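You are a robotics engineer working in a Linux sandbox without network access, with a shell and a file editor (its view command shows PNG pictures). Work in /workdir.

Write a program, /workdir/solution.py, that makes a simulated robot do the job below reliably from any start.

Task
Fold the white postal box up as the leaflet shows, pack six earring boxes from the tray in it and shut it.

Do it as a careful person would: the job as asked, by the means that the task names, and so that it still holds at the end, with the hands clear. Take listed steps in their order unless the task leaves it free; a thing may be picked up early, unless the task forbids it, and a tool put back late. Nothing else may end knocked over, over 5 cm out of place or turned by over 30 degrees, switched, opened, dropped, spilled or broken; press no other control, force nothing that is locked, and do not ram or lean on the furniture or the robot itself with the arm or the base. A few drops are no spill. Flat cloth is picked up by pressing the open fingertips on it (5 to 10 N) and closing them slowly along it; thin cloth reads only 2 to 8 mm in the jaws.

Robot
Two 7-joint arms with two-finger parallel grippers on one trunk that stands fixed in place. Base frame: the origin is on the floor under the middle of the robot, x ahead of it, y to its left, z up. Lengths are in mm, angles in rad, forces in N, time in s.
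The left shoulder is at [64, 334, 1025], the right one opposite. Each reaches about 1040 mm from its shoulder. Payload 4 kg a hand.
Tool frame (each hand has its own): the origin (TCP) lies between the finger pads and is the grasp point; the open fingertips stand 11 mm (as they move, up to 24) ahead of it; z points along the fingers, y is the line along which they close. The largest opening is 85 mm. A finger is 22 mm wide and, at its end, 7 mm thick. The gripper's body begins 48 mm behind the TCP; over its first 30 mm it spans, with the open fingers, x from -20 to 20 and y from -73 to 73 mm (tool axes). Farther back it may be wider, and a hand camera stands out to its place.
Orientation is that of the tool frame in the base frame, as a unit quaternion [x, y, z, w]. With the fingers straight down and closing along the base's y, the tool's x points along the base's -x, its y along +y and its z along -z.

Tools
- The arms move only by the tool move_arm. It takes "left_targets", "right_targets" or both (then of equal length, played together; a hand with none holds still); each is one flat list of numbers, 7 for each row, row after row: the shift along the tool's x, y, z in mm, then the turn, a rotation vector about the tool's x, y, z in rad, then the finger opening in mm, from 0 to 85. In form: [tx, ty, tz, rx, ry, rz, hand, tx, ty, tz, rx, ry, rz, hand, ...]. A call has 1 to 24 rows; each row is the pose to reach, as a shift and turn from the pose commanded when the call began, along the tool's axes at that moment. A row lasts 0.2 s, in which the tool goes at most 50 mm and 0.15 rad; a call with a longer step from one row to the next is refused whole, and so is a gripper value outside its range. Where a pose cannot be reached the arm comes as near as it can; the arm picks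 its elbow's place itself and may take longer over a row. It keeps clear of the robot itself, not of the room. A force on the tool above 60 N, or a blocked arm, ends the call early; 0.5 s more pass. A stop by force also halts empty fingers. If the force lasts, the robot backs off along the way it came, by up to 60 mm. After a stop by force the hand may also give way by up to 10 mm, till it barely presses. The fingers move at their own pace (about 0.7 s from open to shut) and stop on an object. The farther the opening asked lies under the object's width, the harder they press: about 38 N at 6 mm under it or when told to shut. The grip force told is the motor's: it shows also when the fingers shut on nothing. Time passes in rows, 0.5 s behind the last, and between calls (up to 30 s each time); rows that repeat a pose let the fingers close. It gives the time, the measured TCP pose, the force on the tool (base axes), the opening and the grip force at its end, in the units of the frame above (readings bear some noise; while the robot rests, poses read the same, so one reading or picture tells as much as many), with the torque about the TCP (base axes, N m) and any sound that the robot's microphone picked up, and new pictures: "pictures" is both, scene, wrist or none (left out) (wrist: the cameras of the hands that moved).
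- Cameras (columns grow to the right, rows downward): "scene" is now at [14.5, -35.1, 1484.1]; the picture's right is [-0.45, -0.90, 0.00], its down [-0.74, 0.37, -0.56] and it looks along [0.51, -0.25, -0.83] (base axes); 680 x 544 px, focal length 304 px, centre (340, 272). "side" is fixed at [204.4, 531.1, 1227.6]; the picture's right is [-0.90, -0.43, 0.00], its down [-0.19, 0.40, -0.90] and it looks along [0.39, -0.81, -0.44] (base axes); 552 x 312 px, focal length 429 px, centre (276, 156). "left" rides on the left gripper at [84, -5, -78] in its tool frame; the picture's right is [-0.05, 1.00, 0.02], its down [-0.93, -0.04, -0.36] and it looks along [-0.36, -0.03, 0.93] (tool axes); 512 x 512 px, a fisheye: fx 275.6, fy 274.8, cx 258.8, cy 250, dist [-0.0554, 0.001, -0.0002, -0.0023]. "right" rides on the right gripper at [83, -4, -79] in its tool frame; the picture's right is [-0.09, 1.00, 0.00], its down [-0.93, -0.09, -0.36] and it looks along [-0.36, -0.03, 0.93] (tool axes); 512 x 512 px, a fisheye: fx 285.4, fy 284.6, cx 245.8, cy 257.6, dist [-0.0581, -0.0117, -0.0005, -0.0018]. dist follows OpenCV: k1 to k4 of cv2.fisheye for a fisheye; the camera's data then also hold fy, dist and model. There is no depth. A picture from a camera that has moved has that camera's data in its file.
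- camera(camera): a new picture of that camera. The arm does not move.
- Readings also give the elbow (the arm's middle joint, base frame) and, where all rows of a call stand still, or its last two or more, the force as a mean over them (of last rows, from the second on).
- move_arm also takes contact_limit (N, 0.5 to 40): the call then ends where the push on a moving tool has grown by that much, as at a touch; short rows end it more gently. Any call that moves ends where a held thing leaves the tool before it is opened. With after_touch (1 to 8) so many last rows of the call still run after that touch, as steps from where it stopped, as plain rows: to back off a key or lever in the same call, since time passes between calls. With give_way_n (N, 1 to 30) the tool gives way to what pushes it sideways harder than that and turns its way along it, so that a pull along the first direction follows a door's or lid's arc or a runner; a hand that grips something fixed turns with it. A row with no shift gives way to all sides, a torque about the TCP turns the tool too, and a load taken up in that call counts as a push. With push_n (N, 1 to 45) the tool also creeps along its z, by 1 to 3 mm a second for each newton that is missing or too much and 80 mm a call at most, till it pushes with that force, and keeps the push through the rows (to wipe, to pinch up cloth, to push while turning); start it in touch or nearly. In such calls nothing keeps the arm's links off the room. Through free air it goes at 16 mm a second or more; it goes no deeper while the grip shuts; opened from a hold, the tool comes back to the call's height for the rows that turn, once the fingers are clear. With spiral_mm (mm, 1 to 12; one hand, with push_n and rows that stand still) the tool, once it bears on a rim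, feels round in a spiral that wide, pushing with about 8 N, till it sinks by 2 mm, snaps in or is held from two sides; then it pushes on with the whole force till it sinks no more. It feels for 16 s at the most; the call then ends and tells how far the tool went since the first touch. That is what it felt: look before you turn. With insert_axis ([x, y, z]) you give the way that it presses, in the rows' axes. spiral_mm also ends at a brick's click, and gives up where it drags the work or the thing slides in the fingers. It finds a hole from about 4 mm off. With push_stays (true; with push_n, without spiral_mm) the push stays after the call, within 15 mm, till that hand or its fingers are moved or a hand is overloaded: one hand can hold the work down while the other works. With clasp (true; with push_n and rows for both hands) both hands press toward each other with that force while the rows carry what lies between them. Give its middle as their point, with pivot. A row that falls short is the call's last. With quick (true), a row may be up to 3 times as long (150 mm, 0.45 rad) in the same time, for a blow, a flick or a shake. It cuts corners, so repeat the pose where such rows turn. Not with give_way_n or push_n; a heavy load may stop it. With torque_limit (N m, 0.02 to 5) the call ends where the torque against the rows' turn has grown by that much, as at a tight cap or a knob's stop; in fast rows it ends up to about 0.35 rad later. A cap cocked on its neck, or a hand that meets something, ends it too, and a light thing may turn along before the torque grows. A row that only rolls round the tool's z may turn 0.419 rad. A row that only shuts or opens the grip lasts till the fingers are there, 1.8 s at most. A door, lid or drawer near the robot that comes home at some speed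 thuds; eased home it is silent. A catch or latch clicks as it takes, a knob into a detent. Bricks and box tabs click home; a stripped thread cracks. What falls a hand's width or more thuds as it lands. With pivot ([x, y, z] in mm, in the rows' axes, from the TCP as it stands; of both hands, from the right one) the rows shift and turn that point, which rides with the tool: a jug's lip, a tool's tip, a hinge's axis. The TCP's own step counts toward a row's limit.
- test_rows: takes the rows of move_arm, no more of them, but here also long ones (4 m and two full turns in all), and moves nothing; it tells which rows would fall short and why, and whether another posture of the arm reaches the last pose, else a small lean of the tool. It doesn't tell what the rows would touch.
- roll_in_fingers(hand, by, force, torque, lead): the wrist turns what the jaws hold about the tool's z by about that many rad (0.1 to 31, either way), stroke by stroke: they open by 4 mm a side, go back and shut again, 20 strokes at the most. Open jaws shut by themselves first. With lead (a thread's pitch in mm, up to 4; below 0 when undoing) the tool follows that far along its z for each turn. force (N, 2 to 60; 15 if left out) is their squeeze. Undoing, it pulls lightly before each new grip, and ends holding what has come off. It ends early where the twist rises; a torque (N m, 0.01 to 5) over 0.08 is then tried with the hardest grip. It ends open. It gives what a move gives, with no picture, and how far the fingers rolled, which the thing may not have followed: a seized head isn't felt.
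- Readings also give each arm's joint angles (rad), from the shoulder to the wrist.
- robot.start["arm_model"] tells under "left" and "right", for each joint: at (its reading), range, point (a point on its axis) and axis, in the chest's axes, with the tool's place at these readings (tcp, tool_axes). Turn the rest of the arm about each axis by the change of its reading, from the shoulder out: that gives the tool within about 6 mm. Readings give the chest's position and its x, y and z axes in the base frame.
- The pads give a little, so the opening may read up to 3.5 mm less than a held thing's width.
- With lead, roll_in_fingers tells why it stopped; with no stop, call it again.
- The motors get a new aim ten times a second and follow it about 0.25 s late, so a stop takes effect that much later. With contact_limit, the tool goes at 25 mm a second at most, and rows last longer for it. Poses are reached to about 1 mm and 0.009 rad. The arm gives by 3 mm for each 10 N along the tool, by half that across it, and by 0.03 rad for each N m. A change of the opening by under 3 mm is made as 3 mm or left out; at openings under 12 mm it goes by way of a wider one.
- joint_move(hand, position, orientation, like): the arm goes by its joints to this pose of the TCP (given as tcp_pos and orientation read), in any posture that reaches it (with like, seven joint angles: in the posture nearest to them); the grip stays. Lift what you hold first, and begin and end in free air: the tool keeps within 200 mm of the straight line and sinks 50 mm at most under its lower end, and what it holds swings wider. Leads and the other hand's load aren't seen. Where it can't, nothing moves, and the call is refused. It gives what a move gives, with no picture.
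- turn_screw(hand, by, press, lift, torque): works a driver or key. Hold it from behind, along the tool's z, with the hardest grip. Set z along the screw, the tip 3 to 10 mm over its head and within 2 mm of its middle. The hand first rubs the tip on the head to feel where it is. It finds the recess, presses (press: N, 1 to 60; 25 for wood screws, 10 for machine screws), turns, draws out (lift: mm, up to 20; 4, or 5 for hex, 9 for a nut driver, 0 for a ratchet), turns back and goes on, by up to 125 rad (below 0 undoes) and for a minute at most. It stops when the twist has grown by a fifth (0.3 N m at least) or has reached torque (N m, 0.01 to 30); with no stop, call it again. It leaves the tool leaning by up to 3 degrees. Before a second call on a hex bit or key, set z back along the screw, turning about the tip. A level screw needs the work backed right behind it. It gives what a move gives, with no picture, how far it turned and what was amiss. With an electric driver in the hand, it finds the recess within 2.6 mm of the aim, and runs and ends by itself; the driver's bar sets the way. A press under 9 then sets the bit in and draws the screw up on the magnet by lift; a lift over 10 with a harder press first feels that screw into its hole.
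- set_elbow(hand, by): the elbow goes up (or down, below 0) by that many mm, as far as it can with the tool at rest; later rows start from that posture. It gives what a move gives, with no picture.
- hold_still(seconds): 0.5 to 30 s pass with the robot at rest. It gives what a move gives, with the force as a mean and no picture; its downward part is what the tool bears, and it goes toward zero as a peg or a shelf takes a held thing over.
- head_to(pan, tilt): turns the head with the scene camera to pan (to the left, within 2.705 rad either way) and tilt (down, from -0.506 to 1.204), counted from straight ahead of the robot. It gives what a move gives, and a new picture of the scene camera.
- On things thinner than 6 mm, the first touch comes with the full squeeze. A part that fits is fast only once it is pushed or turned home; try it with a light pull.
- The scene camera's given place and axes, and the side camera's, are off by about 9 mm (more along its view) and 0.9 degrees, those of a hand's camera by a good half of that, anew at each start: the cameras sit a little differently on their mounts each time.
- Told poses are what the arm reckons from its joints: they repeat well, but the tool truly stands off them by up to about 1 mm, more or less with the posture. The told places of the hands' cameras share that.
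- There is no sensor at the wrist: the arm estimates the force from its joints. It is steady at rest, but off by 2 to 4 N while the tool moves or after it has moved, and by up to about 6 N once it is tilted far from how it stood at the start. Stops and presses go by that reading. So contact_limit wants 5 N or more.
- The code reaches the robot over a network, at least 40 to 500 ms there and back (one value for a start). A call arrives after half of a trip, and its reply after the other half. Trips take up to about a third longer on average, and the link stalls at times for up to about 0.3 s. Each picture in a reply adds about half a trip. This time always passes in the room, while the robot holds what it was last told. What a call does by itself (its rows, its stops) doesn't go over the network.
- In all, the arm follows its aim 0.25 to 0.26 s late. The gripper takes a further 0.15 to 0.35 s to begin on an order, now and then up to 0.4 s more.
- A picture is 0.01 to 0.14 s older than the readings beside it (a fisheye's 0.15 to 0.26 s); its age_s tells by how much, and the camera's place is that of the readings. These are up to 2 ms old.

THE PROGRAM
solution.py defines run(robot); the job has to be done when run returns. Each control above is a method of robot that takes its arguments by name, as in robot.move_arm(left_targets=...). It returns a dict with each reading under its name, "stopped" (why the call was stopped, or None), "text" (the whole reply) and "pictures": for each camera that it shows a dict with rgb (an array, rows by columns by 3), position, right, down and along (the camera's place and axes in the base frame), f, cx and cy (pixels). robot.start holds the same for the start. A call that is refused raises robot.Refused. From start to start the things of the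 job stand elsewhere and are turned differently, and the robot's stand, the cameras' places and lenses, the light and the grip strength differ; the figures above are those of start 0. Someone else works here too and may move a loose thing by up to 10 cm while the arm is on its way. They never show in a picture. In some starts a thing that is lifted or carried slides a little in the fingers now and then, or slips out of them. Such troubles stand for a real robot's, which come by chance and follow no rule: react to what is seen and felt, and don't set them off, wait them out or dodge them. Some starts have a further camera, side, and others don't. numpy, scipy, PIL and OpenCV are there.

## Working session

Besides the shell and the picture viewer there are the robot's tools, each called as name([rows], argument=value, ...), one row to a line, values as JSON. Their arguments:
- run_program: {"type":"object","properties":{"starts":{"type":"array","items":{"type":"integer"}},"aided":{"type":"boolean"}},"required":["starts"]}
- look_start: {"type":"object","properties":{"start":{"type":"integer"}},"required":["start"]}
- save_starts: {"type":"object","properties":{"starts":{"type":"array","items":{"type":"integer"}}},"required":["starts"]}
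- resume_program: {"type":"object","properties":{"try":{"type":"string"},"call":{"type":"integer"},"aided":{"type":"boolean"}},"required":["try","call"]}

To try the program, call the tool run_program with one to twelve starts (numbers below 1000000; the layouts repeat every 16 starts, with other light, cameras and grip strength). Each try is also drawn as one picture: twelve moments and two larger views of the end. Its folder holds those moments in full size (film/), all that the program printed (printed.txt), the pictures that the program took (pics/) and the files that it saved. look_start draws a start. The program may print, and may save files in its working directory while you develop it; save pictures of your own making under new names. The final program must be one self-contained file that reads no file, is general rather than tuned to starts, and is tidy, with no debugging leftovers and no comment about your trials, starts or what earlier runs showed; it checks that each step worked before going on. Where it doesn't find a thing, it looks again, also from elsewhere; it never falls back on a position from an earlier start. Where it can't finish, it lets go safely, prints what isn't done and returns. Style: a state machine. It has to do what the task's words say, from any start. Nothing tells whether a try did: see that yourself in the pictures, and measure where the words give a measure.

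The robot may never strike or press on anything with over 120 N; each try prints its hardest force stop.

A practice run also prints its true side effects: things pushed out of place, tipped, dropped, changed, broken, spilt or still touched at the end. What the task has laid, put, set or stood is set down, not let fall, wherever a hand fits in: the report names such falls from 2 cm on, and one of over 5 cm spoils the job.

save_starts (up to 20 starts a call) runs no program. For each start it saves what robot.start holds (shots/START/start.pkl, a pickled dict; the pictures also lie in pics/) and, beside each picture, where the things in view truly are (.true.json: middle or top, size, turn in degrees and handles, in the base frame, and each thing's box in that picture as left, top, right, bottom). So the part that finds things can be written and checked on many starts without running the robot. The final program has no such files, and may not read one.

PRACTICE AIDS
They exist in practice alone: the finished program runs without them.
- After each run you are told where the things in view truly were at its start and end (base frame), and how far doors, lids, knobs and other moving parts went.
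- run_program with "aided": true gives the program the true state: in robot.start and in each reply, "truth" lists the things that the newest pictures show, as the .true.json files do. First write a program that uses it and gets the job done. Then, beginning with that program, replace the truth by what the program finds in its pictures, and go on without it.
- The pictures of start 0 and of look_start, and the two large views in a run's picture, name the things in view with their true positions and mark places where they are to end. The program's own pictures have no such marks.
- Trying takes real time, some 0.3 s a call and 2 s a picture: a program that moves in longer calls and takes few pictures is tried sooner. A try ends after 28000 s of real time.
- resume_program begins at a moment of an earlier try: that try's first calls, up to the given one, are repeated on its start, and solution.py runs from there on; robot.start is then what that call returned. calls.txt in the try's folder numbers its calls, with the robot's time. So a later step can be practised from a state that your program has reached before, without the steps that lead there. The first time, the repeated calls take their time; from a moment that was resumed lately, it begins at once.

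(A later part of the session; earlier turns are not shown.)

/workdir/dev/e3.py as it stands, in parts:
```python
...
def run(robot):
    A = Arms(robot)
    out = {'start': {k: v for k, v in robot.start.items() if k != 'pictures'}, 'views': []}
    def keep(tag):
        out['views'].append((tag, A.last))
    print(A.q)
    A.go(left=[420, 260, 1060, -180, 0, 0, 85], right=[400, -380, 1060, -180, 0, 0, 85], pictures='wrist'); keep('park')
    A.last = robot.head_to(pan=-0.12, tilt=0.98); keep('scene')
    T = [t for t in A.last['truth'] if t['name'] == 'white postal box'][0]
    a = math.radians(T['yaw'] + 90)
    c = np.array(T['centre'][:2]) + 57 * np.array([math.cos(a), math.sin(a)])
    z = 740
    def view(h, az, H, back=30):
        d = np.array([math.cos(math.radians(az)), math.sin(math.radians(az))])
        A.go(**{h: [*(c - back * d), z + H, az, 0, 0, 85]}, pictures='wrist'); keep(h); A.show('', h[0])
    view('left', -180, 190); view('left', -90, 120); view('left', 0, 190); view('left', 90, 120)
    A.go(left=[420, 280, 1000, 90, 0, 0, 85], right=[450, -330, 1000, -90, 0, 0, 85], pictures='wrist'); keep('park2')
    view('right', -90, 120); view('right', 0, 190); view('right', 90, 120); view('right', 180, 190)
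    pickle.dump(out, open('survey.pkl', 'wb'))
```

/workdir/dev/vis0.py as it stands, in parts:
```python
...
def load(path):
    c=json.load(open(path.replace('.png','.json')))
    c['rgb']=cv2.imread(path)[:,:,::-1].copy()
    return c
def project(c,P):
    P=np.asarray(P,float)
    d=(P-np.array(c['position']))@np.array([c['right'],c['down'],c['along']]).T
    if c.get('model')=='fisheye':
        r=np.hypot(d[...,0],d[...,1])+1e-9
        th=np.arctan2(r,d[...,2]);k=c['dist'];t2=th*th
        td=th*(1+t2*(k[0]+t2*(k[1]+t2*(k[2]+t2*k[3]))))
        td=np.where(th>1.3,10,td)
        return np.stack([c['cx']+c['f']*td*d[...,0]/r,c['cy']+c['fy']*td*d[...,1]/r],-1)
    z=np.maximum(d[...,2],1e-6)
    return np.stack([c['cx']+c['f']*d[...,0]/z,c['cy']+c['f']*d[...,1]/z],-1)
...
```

View /tmp/m.png

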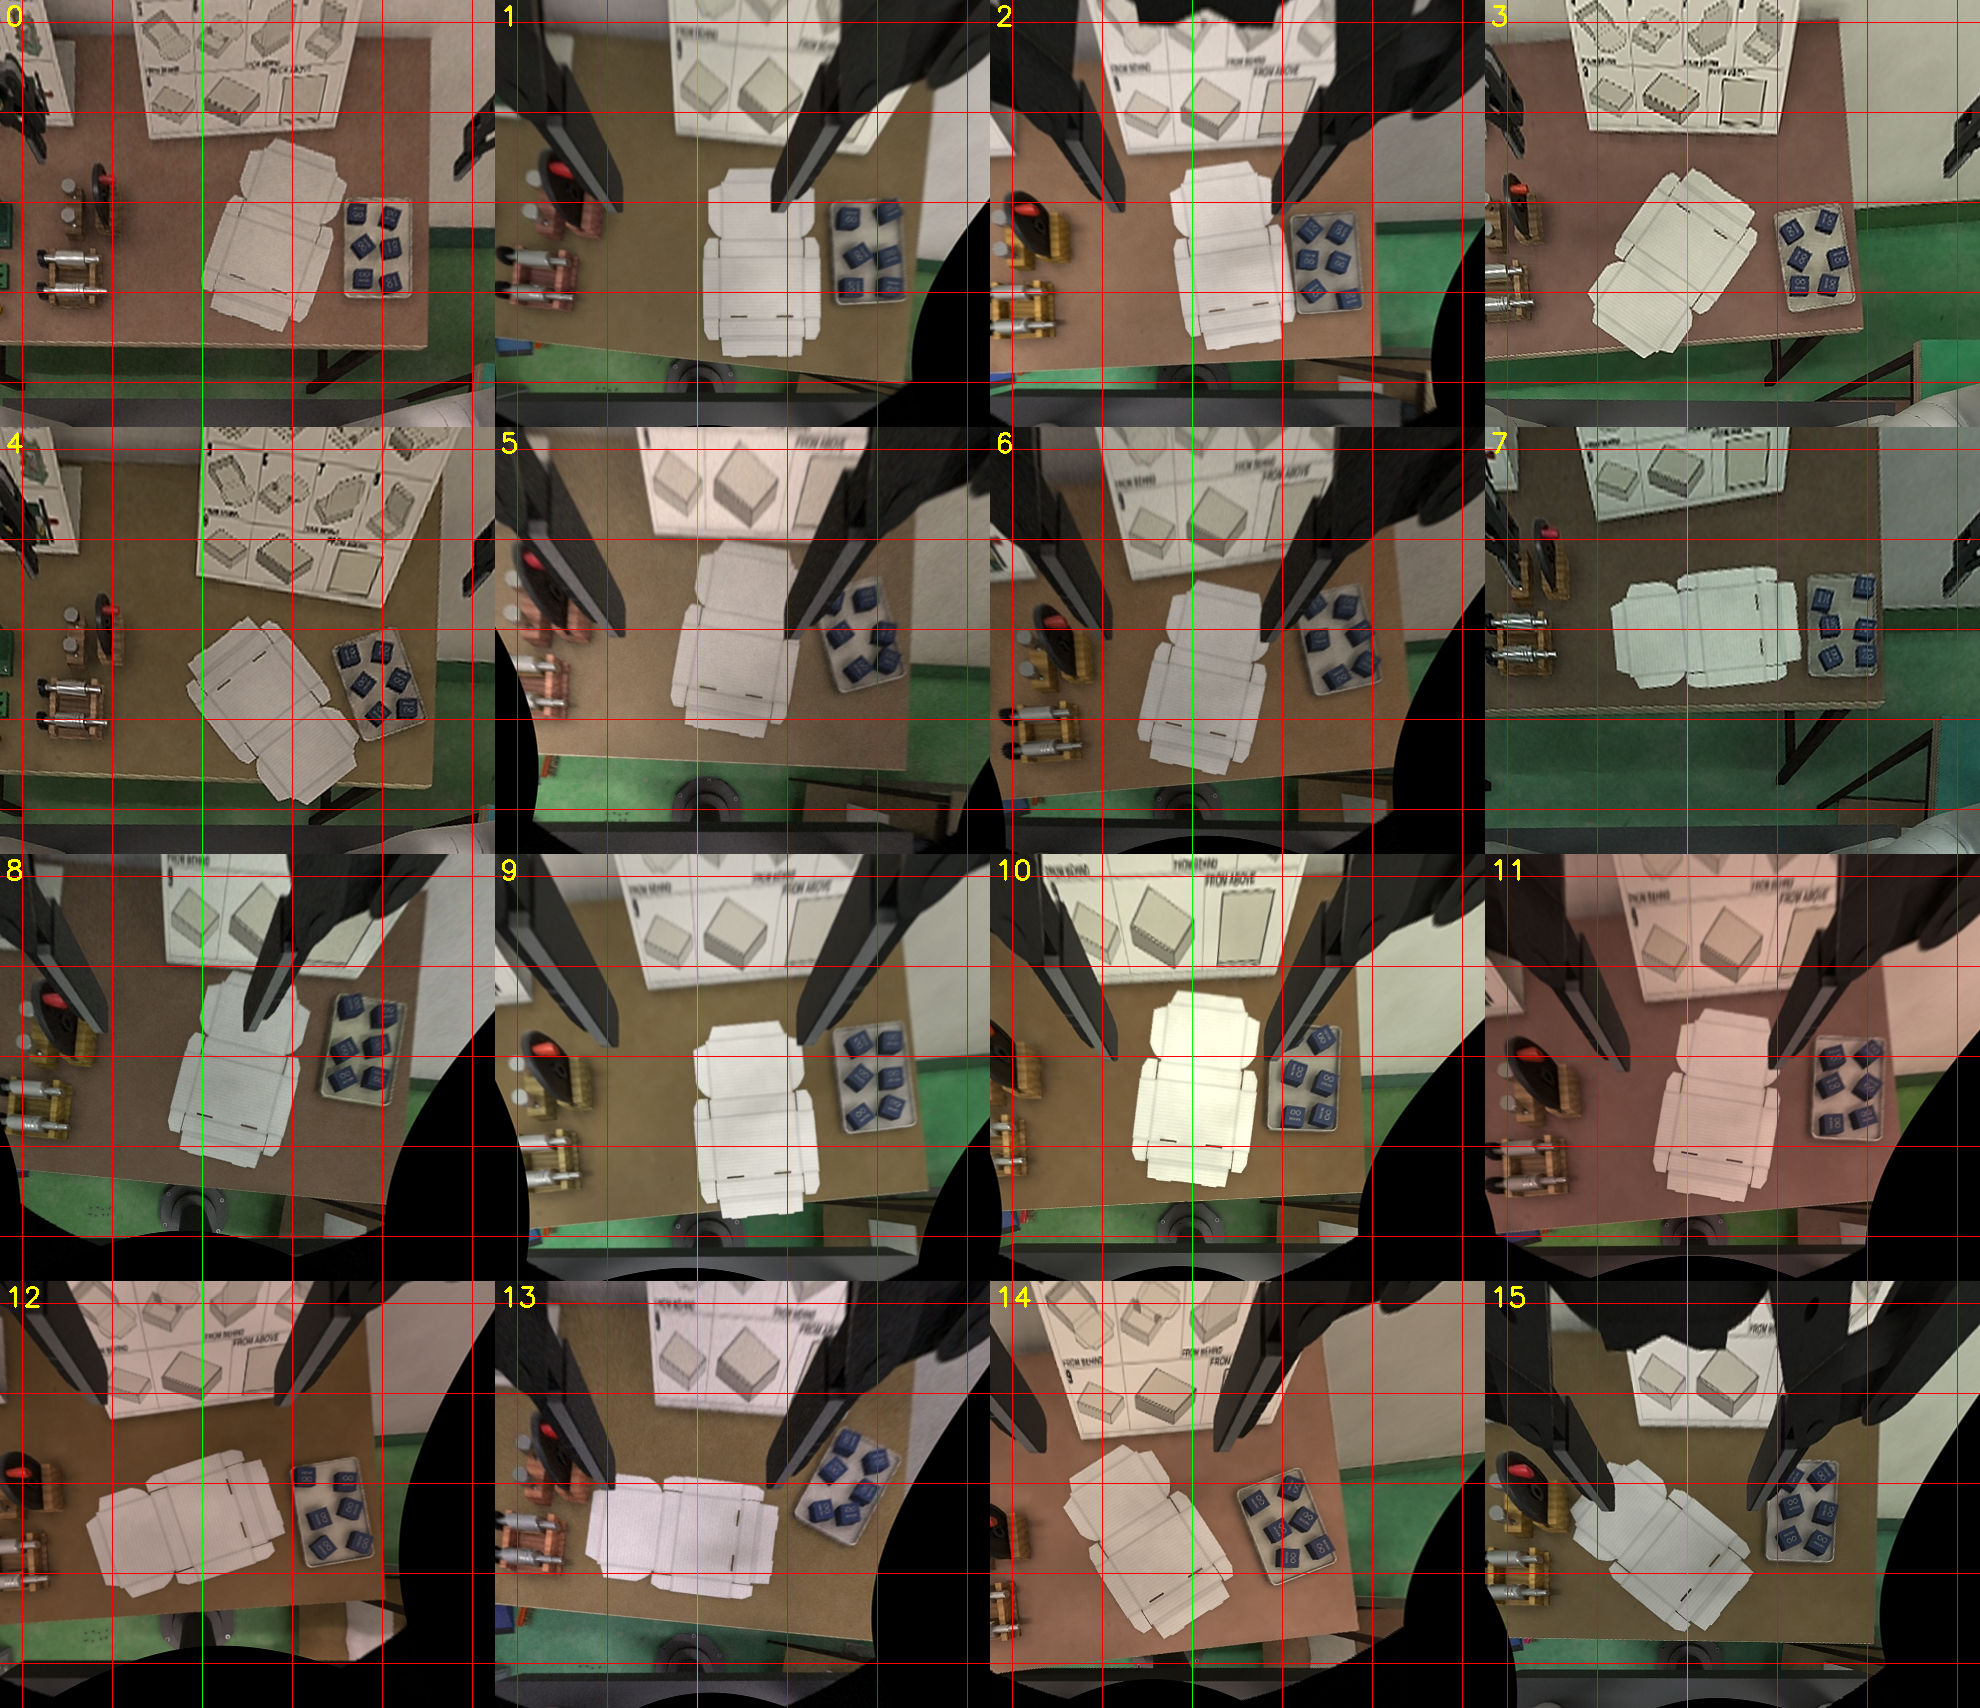

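```bash
cd /workdir/dev
cat > p0_head.py <<'EOF'
"""Fold a postal box from its flat blank, pack six earring boxes in it and shut it."""
import math

import cv2
import numpy as np
from scipy.spatial.transform import Rotation

HANDS = ('left', 'right')
X, Y, Z = np.eye(3)


def unit(v):
    v = np.asarray(v, float)
    return v / np.linalg.norm(v)


def turn(axis, degrees):
    return Rotation.from_rotvec(np.radians(degrees) * np.asarray(axis, float)).as_matrix()


def heading(degrees):
    return np.array([math.cos(math.radians(degrees)), math.sin(math.radians(degrees))])


def wrap(degrees, half=180.):
    return (degrees + half) % (2 * half) - half


EOF
cat > p1_model.py <<'EOF'
# ---------------------------------------------------------------- the box
# Box axes: u from the floor's middle toward the lid, v to the left, w up from the table.

CARD = 3.0


def mirrored(half):
    return half + [(u, -v) for u, v in reversed(half)]


def blank_panels():
    """name: (parent, point on the crease, crease axis, outline on the flat blank)."""
    panels = {
        'floor': (None, None, None, mirrored([(-69, 91.5), (69, 91.5)])),
        'front': ('floor', (-69, 0), Y, mirrored([(-106, 92.7), (-69, 92.7)])),
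        'top': ('front', (-106, 0), Y, mirrored([(-112, 88.5), (-106, 88.5)])),
        'inner': ('top', (-112, 0), Y, mirrored([(-146.5, 33.5), (-149.5, 35), (-149.5, 65.5), (-146.5, 67),
                                                 (-146.5, 86), (-112, 88.5)])),
        'back': ('floor', (69, 0), -Y, mirrored([(69, 92.7), (106, 92.7)])),
        'lid': ('back', (106, 0), -Y, mirrored([(106, 88), (235, 88)])),
        'tuck': ('lid', (235, 0), -Y, mirrored([(235, 82), (264, 71.3)])),
    }
    for hand, s in zip(HANDS, (1, -1)):
        def sided(points):
            return [(u, s * v) for u, v in points[::s]]
        panels[hand + ' side'] = ('floor', (0, s * 91.5), s * X,
                                  sided([(-66, 91.5), (-66, 128.5), (66, 128.5), (66, 91.5)]))
        panels[hand + ' front ear'] = (hand + ' side', (-66, 0), Y,
                                       sided([(-112, 94), (-112, 117), (-92, 127), (-66, 127), (-66, 94)]))
        panels[hand + ' back ear'] = (hand + ' side', (66, 0), -Y,
                                      sided([(66, 94), (66, 127), (90, 127), (110, 117), (110, 94)]))
        panels[hand + ' wing'] = ('lid', (0, s * 88), s * X,
                                  sided([(113, 88), (114, 95), (122, 105), (144, 117), (217, 117), (228, 88)]))
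    return {k: (p, c, a, np.array(o, float)) for k, (p, c, a, o) in panels.items()}


PANELS = blank_panels()
SLOTS = [np.array([(-65.3, s * 32), (-65.3, s * 68.5), (-61.2, s * 68.5), (-61.2, s * 32)][::-s], float) for s in (1, -1)]


def within(outline, points):
    """Which of the 2-D points lie inside the outline."""
    a, b = outline, np.roll(outline, -1, 0)
    x, y = points[..., 0, None], points[..., 1, None]
    cross = (a[:, 1] > y) != (b[:, 1] > y)
    at = a[:, 0] + (y - a[:, 1]) * (b[:, 0] - a[:, 0]) / np.where(a[:, 1] == b[:, 1], 1, b[:, 1] - a[:, 1])
    return (cross & (x < at)).sum(-1) % 2 == 1


def outline_samples(spacing=4.):
    """Points along each panel's cut edges and creases: name -> (points, outward normals, is a cut edge)."""
    samples = {}
    for name, (_, _, _, outline) in PANELS.items():
        points, normals = [], []
        for ring in [outline] + (SLOTS if name == 'floor' else []):
            for a, b in zip(ring, np.roll(ring, -1, 0)):
                length = np.linalg.norm(b - a)
                if length > 6:
                    along = (b - a) / length
                    for t in np.linspace(3, length - 3, max(1, round((length - 6) / spacing) + 1)):
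                        points.append(a + t * along)
                        normals.append([-along[1], along[0]])
        points, normals = np.array(points), np.array(normals)
        joined = np.zeros(len(points), bool)
        for other, (_, _, _, ring) in PANELS.items():
            if other != name:
                joined |= within(ring, points + 0.5 * normals)
        samples[name] = points, normals, ~joined
    return samples


SAMPLES = outline_samples()


class Box:
    """Where the box is (x, y, z of the table, yaw of u, tip over the back crease) and how far each crease is folded."""

    def __init__(self, **values):
        self.values = dict.fromkeys(['x', 'y', 'z', 'yaw', 'tip'] + list(PANELS)[1:], 0.)
        self.values.update(values)

    def __getitem__(self, name):
        return self.values[name]

    def changed(self, changes):
        return Box(**{**self.values, **changes})

    def at(self, u, v, w=0.):
        return np.array([self['x'], self['y'], self['z']]) + turn(Z, self['yaw']) @ [u, v, w]

    def local(self, point):
        return turn(Z, -self['yaw']) @ (np.asarray(point) - self.at(0, 0))

    def frames(self):
        """name -> (R, t), which take a point of the flat blank's middle plane to the base frame."""
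        frames = {}
        for name, (parent, crease, axis, _) in PANELS.items():
            if parent is None:
                (R, t), crease, axis, angle = (turn(Z, self['yaw']), self.at(0, 0, CARD / 2)), (69, 0), Y, self['tip']
            else:
                (R, t), angle = frames[parent], self[name]
            fold, pivot = turn(axis, angle), np.array([*crease, 0.])
            frames[name] = R @ fold, t + R @ (pivot - fold @ pivot)
        return frames

    def point(self, name, u, v, off=0.):
        R, t = self.frames()[name]
        return R @ [u, v, off] + t

    def hits(self, eye, points, skip=None):
        """For each point, the share of the way from the eye to it at which the ray first meets card."""
        first = np.full(len(points), np.inf)
        for name, (R, t) in self.frames().items():
            if name == skip:
                continue
            e, p = (eye - t) @ R, (points - t) @ R
            for face in (-CARD / 2, CARD / 2):
                share = (face - e[2]) / np.where(p[:, 2] == e[2], 1e-9, p[:, 2] - e[2])
                met = (share > 0) & within(PANELS[name][3], e[:2] + share[:, None] * (p[:, :2] - e[:2]))
                first = np.where(met, np.minimum(first, share), first)
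        return first


EOF
cat > p2_vision.py <<'EOF'
# ---------------------------------------------------------------- seeing

class View:
    """One picture with its camera. mount is the camera's own error: a shift (mm) and a turn (degrees)."""

    def __init__(self, picture, name, mount=None, hands=()):
        self.name, self.data, self.hands = name, picture, hands
        self.rgb = np.asarray(picture['rgb'], np.float32)
        self.told = np.array(picture['position'], float)
        self.axes = Rotation.from_matrix(np.array([picture['right'], picture['down'], picture['along']]).T).as_matrix()
        self.remount(np.zeros(6) if mount is None else mount)
        smooth = cv2.GaussianBlur(self.rgb, (0, 0), 0.7)
        self.light = smooth.min(2)

    def remount(self, mount):
        self.mount = np.array(mount, float)
        self.eye = self.told + self.axes @ self.mount[:3]
        self.R = self.axes @ turn(self.mount[3:], 1.)

    def project(self, points):
        d, c = (np.asarray(points, float) - self.eye) @ self.R, self.data
        r = np.hypot(d[..., 0], d[..., 1]) + 1e-9
        angle = np.arctan2(r, d[..., 2])
        if 'dist' in c:
            bent = angle * np.polyval(list(c['dist'])[::-1] + [1.], angle ** 2)
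        else:
            bent = np.tan(np.minimum(angle, 1.3))
        bent = np.where(angle > 1.25, 9., bent) / r
        return np.stack([c['cx'] + c['f'] * bent * d[..., 0], c['cy'] + c.get('fy', c['f']) * bent * d[..., 1]], -1)

    def covers(self, pixels, margin=6):
        h, w = self.light.shape
        inside = (pixels > margin).all(-1) & (pixels < (w - margin, h - margin)).all(-1)
        if 'dist' in self.data:
            inside &= np.linalg.norm(pixels - (self.data['cx'], self.data['cy']), axis=-1) < 1.0 * self.data['f'] - margin
        return inside

    def unhidden(self, points):
        """Which points no hand or arm hides."""
        clear = np.ones(points.shape[:-1], bool)
        way = points - self.eye
        for middle, R, half in self.hands:
            e, d = (self.eye - middle) @ R, way @ R
            d = np.where(np.abs(d) < 1e-9, 1e-9, d)
            a, b = (-half - e) / d, (half - e) / d
            enter, leave = np.minimum(a, b).max(-1), np.maximum(a, b).min(-1)
            clear &= ~((enter < leave) & (enter > 0) & (enter < 1))
        return clear

    def sample(self, image, pixels):
        pixels = pixels.astype(np.float32)
        return cv2.remap(image, pixels[..., 0], pixels[..., 1], cv2.INTER_LINEAR, borderMode=cv2.BORDER_REPLICATE)


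def hand_solids(tcp, R, gap, elbow=None):
    """Boxes (middle, axes, half sizes) that enclose a hand and, given its elbow, its arm."""
    tip = finger_reach(gap)
    parts = [((0, 0, -110), (42, 48, 62)), ((0, 0, -70), (22, 76, 30))]
    for s in (1, -1):
        parts += [((0, s * (gap / 2 + 7), tip - 20), (13, 9, 22)),
                  ((0, s * (gap / 2 + 16), tip - 52), (22, 28, 20))]
    if elbow is not None:
        parts += [((65, 0, -105), (50, 52, 38)), ((0, 0, -260), (55, 55, 110))]
    solids = [(tcp + R @ middle, R, np.array(half, float)) for middle, half in parts]
    if elbow is not None:
        wrist = tcp - 310 * R[:, 2]
        along = unit(np.array(elbow) - wrist)
        across = unit(np.cross(along, [0.1, 0.2, 1.]))
        solids.append(((wrist + elbow) / 2, np.array([across, np.cross(along, across), along]).T, np.array([60, 60, 220.])))
    return solids


def finger_reach(gap):
    """How far the finger ends stand ahead of the TCP."""
    return math.sqrt(57.5 ** 2 - (gap / 2 - 5.5) ** 2) - 33.


def visible_edges(box, view, panels):
    """Outline points that the view should show with the table or a dark cut edge beyond them."""
    found = []
    frames = box.frames()
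    for name in panels:
        R, t = frames[name]
        points, normals, cut = SAMPLES[name]
        facing = (view.eye - t) @ R[:, 2]
        flat = np.c_[points, np.full(len(points), math.copysign(CARD / 2, facing))]
        P, N = flat @ R.T + t, np.c_[normals, np.zeros(len(points))] @ R.T
        sight = view.eye - P
        distance = np.linalg.norm(sight, axis=1)
        good = view.covers(view.project(P)) & (abs(facing) / distance > 0.25)
        for probe in (P - 3 * N, P + 3 * N):
            good &= view.unhidden(probe)
        good &= box.hits(view.eye, P - 2.5 * N, skip=name) > 0.99
        beyond = box.hits(view.eye, P + 2.5 * N, skip=name)
        edge_shows = cut & ((sight * N).sum(1) / distance > 0.45) & (beyond > 0.99)
        good &= np.isinf(beyond) | edge_shows
        pixels = view.project(P)
        along = view.project(P + np.cross(R[:, 2], N)) - pixels
        across = along[:, ::-1] * (1, -1) / (np.linalg.norm(along, axis=1, keepdims=True) + 1e-9)
        across *= np.sign(((view.project(P + N) - pixels) * across).sum(1, keepdims=True))
        if good.any():
            found.append((name, flat[good], pixels[good], across[good]))
    return found


def find_edges(view, pixels, across, span):
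    """Where, within span pixels across the expected edge, white card ends; and whether it does."""
    steps = np.arange(-span - 3, span + 3.01, 0.5)
    light = view.sample(view.light, pixels[:, None] + steps[None, :, None] * across[:, None])
    fall = (light[:, :-4] - light[:, 4:])[:, 3:-3]
    steps = steps[5:-5]
    best = np.argmax(fall[:, 1:-1] * (1 - 0.4 * (steps[1:-1] / span) ** 2), 1) + 1
    rows = np.arange(len(best))
    a, b, c = fall[rows, best - 1], fall[rows, best], fall[rows, best + 1]
    shift = steps[best] + 0.25 * (a - c) / np.minimum(a - 2 * b + c, -1e-6)
    real = (b >= a) & (b >= c) & (b > 8) & (b > 0.1 * light[rows, best + 2])
    return pixels + np.where(real, shift, 0)[:, None] * across, real


def fit_box(box, views, free, panels=None, spans=(8, 4, 2.5), remount=False):
    """Move the free values (name: how far they may be off) till the outline lies on the pictures' edges.

    Gives the box and the share of its expected outline that was found. With remount the cameras' mounts move too.
    """
    names = list(free)
    cameras = sorted({view.name for view in views}) if remount else []
    loose = np.array([free[n] for n in names] + [5, 5, 5, 0.6, 0.6, 0.6] * len(cameras), float)
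    prior = np.array([box[n] for n in names] + [0.] * 6 * len(cameras))
    x = np.r_[prior[:len(names)], [v for c in cameras for v in next(w for w in views if w.name == c).mount]]

    def apply(x):
        for view in views if remount else ():
            at = len(names) + 6 * cameras.index(view.name)
            view.remount(x[at:at + 6])
        return box.changed(dict(zip(names, x)))

    def misses(x):
        frames = apply(x).frames()
        return np.concatenate([((view.project(flat @ frames[name][0].T + frames[name][1]) - seen) * across).sum(1)
                               for view, name, flat, seen, across in matches])

    for span in spans:
        matches, expected, now = [], 0, apply(x)
        for view in views:
            for name, flat, pixels, across in visible_edges(now, view, panels or PANELS):
                seen, real = find_edges(view, pixels, across, span)
                matches.append((view, name, flat[real], seen[real], across[real]))
                expected += len(real)
        if sum(len(m[2]) for m in matches) < 8:
            return box, 0.
        for step in range(4):
            miss = misses(x)
            if step % 2 == 0:
                slope = np.array([(misses(x + 0.01 * e) - miss) / 0.01 for e in np.eye(len(x))]).T
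            weight = 1 / (1 + (miss / (span / 4)) ** 2) ** 2
            x = x - np.linalg.solve(slope.T @ (weight[:, None] * slope) + np.diag(4 / loose ** 2),
                                    slope.T @ (weight * miss) + 4 * (x - prior) / loose ** 2)
    miss = misses(x)
    fit_box.debug = matches, miss
    return apply(x), float((np.abs(miss) < 1.5).sum() / expected)


EOF
cat > devlib.py <<'EOF'
import pickle, json, time
for f in ('p0_head','p1_model','p2_vision'): exec(open(f'/workdir/dev/{f}.py').read())
np.set_printoptions(suppress=True, precision=2, linewidth=200)
def view_of(reply, name, mount=None):
    solids=[]
    for h in HANDS:
        solids+=hand_solids(np.array(reply[h+'_tcp_pos']),Rotation.from_quat(reply[h+'_orientation']).as_matrix(),reply[h+'_finger_gap'],None if h==name else reply[h+'_elbow'])
    return View(reply['pictures'][name],name,mount,solids)
def draw(box, view, s=2, panels=None):
    im=cv2.resize(view.rgb.astype(np.uint8),None,fx=s,fy=s,interpolation=cv2.INTER_CUBIC)
    for name,flat,px,ac in visible_edges(box,view,panels or PANELS):
        seen,real=find_edges(view,px,ac,2.5)
        ok=real&(np.linalg.norm(seen-px,axis=1)<1.5)
        for p,r in zip(px,ok): cv2.circle(im,tuple(int(round((v+0.5)*s-0.5)) for v in p),1,(0,255,0) if r else (255,0,0),-1)
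    return im[::-1,::-1] if 'dist' in view.data else im
def save(ims,path='/tmp/m.png',cols=3):
    h=max(i.shape[0] for i in ims);w=max(i.shape[1] for i in ims);cols=min(cols,len(ims))
    W=np.zeros((h*((len(ims)+cols-1)//cols),w*cols,3),np.uint8)
    for k,i in enumerate(ims): W[(k//cols)*h:(k//cols)*h+i.shape[0],(k%cols)*w:(k%cols)*w+i.shape[1]]=i
    cv2.imwrite(path,W[:,:,::-1])
EOF
cat > t1.py <<'EOF'
exec(open('devlib.py').read())
res={}
for i in (0,3,4,7):
    d=pickle.load(open(f'../runs/010_start{i}/survey.pkl','rb'))
    T=[t for t in d['start']['truth'] if t['name']=='white postal box'][0]
    views=[view_of(r,tag) for tag,r in d['views'] if tag in HANDS]
    box=Box(x=T['centre'][0],y=T['centre'][1],z=T['foot_top_z'][0],yaw=T['yaw']+90)
    t0=time.time()
    b,q=fit_box(box,views,dict(x=20,y=20,z=20,yaw=5),spans=(14,8,4,2.5,2.5),remount=True)
    m,miss=fit_box.debug
    print(i,T['centre'],T['yaw']+90,T['foot_top_z'],[round(b[k],2) for k in ('x','y','z','yaw')],round(q,2),np.median(abs(miss)).round(2),views[0].mount,views[-1].mount,round(time.time()-t0,1))
    k=0
    for view,name,flat,seen,across in m:
        R,t=b.frames()[name]; P=flat@R.T+t
        mm=miss[k:k+len(flat)];k+=len(flat)
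        pts,nr,_=SAMPLES[name]
        for f,p,a,e in zip(flat,P,across,mm):
            j=np.argmin(np.linalg.norm(pts-f[:2],axis=1))
            sc=(view.project(p+R@[*nr[j],0])-view.project(p))@a
            res.setdefault((name.replace('left ','').replace('right ',''),round(nr[j][0],2),round(nr[j][1]*np.sign(f[1]),2), round(f[:2]@nr[j],1)),[]).append(-e/sc)
    if i==0: save([draw(b,v,1.3) for v in views[:6]])
for k,v in sorted(res.items()): print(k,len(v),np.median(v).round(2),np.std(v).round(2))
EOF
python3 t1.py | sed 's/np.float64//g'
```

```text
0 [481.0, -141.0, 745.0] -19.0 [744.0, 747.0] [(480.91), (-141.88), (734.32), (-18.42)] 0.73 0.37 [ 3.35 -7.    1.44 -0.44 -0.06 -0.79] [-0.57 -3.93 -6.4   0.21 -0.17  0.67] 2.7
3 [513.0, 7.0, 738.0] 145.0 [736.0, 739.0] [(514.1), (6.83), (736.88), (145.32)] 0.77 0.34 [-1.54  1.21 -6.16 -0.05 -0.15  0.19] [ 3.72  1.02  7.01  0.01  0.32 -0.13] 2.8
4 [459.0, -122.0, 732.0] 218.0 [730.0, 733.0] [(458.88), (-121.84), (726.37), (218.78)] 0.77 0.34 [-1.49  1.18 -0.44 -0.14 -0.03 -0.2 ] [ 4.93 -1.04  0.16  0.05  0.14  0.21] 2.8
7 [608.0, -100.0, 734.0] 95.0 [732.0, 735.0] [(608.6), (-99.43), (727.89), (94.75)] 0.73 0.36 [ 3.23  0.41 -3.08  0.05 -0.09 -0.18] [-0.95 -2.51  2.26 -0.41  0.61  0.39] 2.6
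('back', (1.0), (-0.0), (106.0)) 39 0.59 0.58
('back ear', (-0.0), (-1.0), (-94.0)) 170 -0.74 0.64
('back ear', (-0.0), (1.0), (127.0)) 277 -0.14 0.71
('back ear', (0.45), (0.89), (153.8)) 274 0.06 0.57
('back ear', (1.0), (0.0), (110.0)) 235 0.12 0.66
('floor', (-1.0), (0.0), (61.2)) 452 -0.32 0.71
('floor', (1.0), (0.0), (-65.3)) 460 0.21 0.78
('front', (-1.0), (-0.0), (106.0)) 42 0.99 1.1
('front ear', (-1.0), (0.0), (112.0)) 157 1.43 1.13
('front ear', (-0.45), (0.89), (154.7)) 208 0.29 0.8
('front ear', (-0.0), (-1.0), (-94.0)) 101 -0.93 0.56
('front ear', (-0.0), (1.0), (127.0)) 272 -0.37 0.68
('inner', (-1.0), (0.0), (146.5)) 442 1.38 1.05
('inner', (-1.0), (0.0), (149.5)) 231 1.29 1.07
('inner', (-0.07), (1.0), (96.4)) 330 0.23 0.76
('lid', (-0.0), (1.0), (88.0)) 149 -0.01 0.71
('lid', (1.0), (0.0), (235.0)) 49 0.13 0.59
('side', (-0.0), (1.0), (128.5)) 1802 0.12 0.66
('tuck', (0.35), (0.94), (158.3)) 286 0.13 0.87
('tuck', (1.0), (0.0), (264.0)) 808 -0.19 0.49
('wing', (-0.99), (0.14), (-99.4)) 49 0.11 0.8
('wing', (-0.78), (0.62), (-29.7)) 127 -0.47 0.74
('wing', (-0.48), (0.88), (33.8)) 250 -0.46 0.75
('wing', (-0.0), (1.0), (117.0)) 778 -0.38 0.85
('wing', (0.93), (0.35), (244.4)) 331 -0.01 0.57
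```

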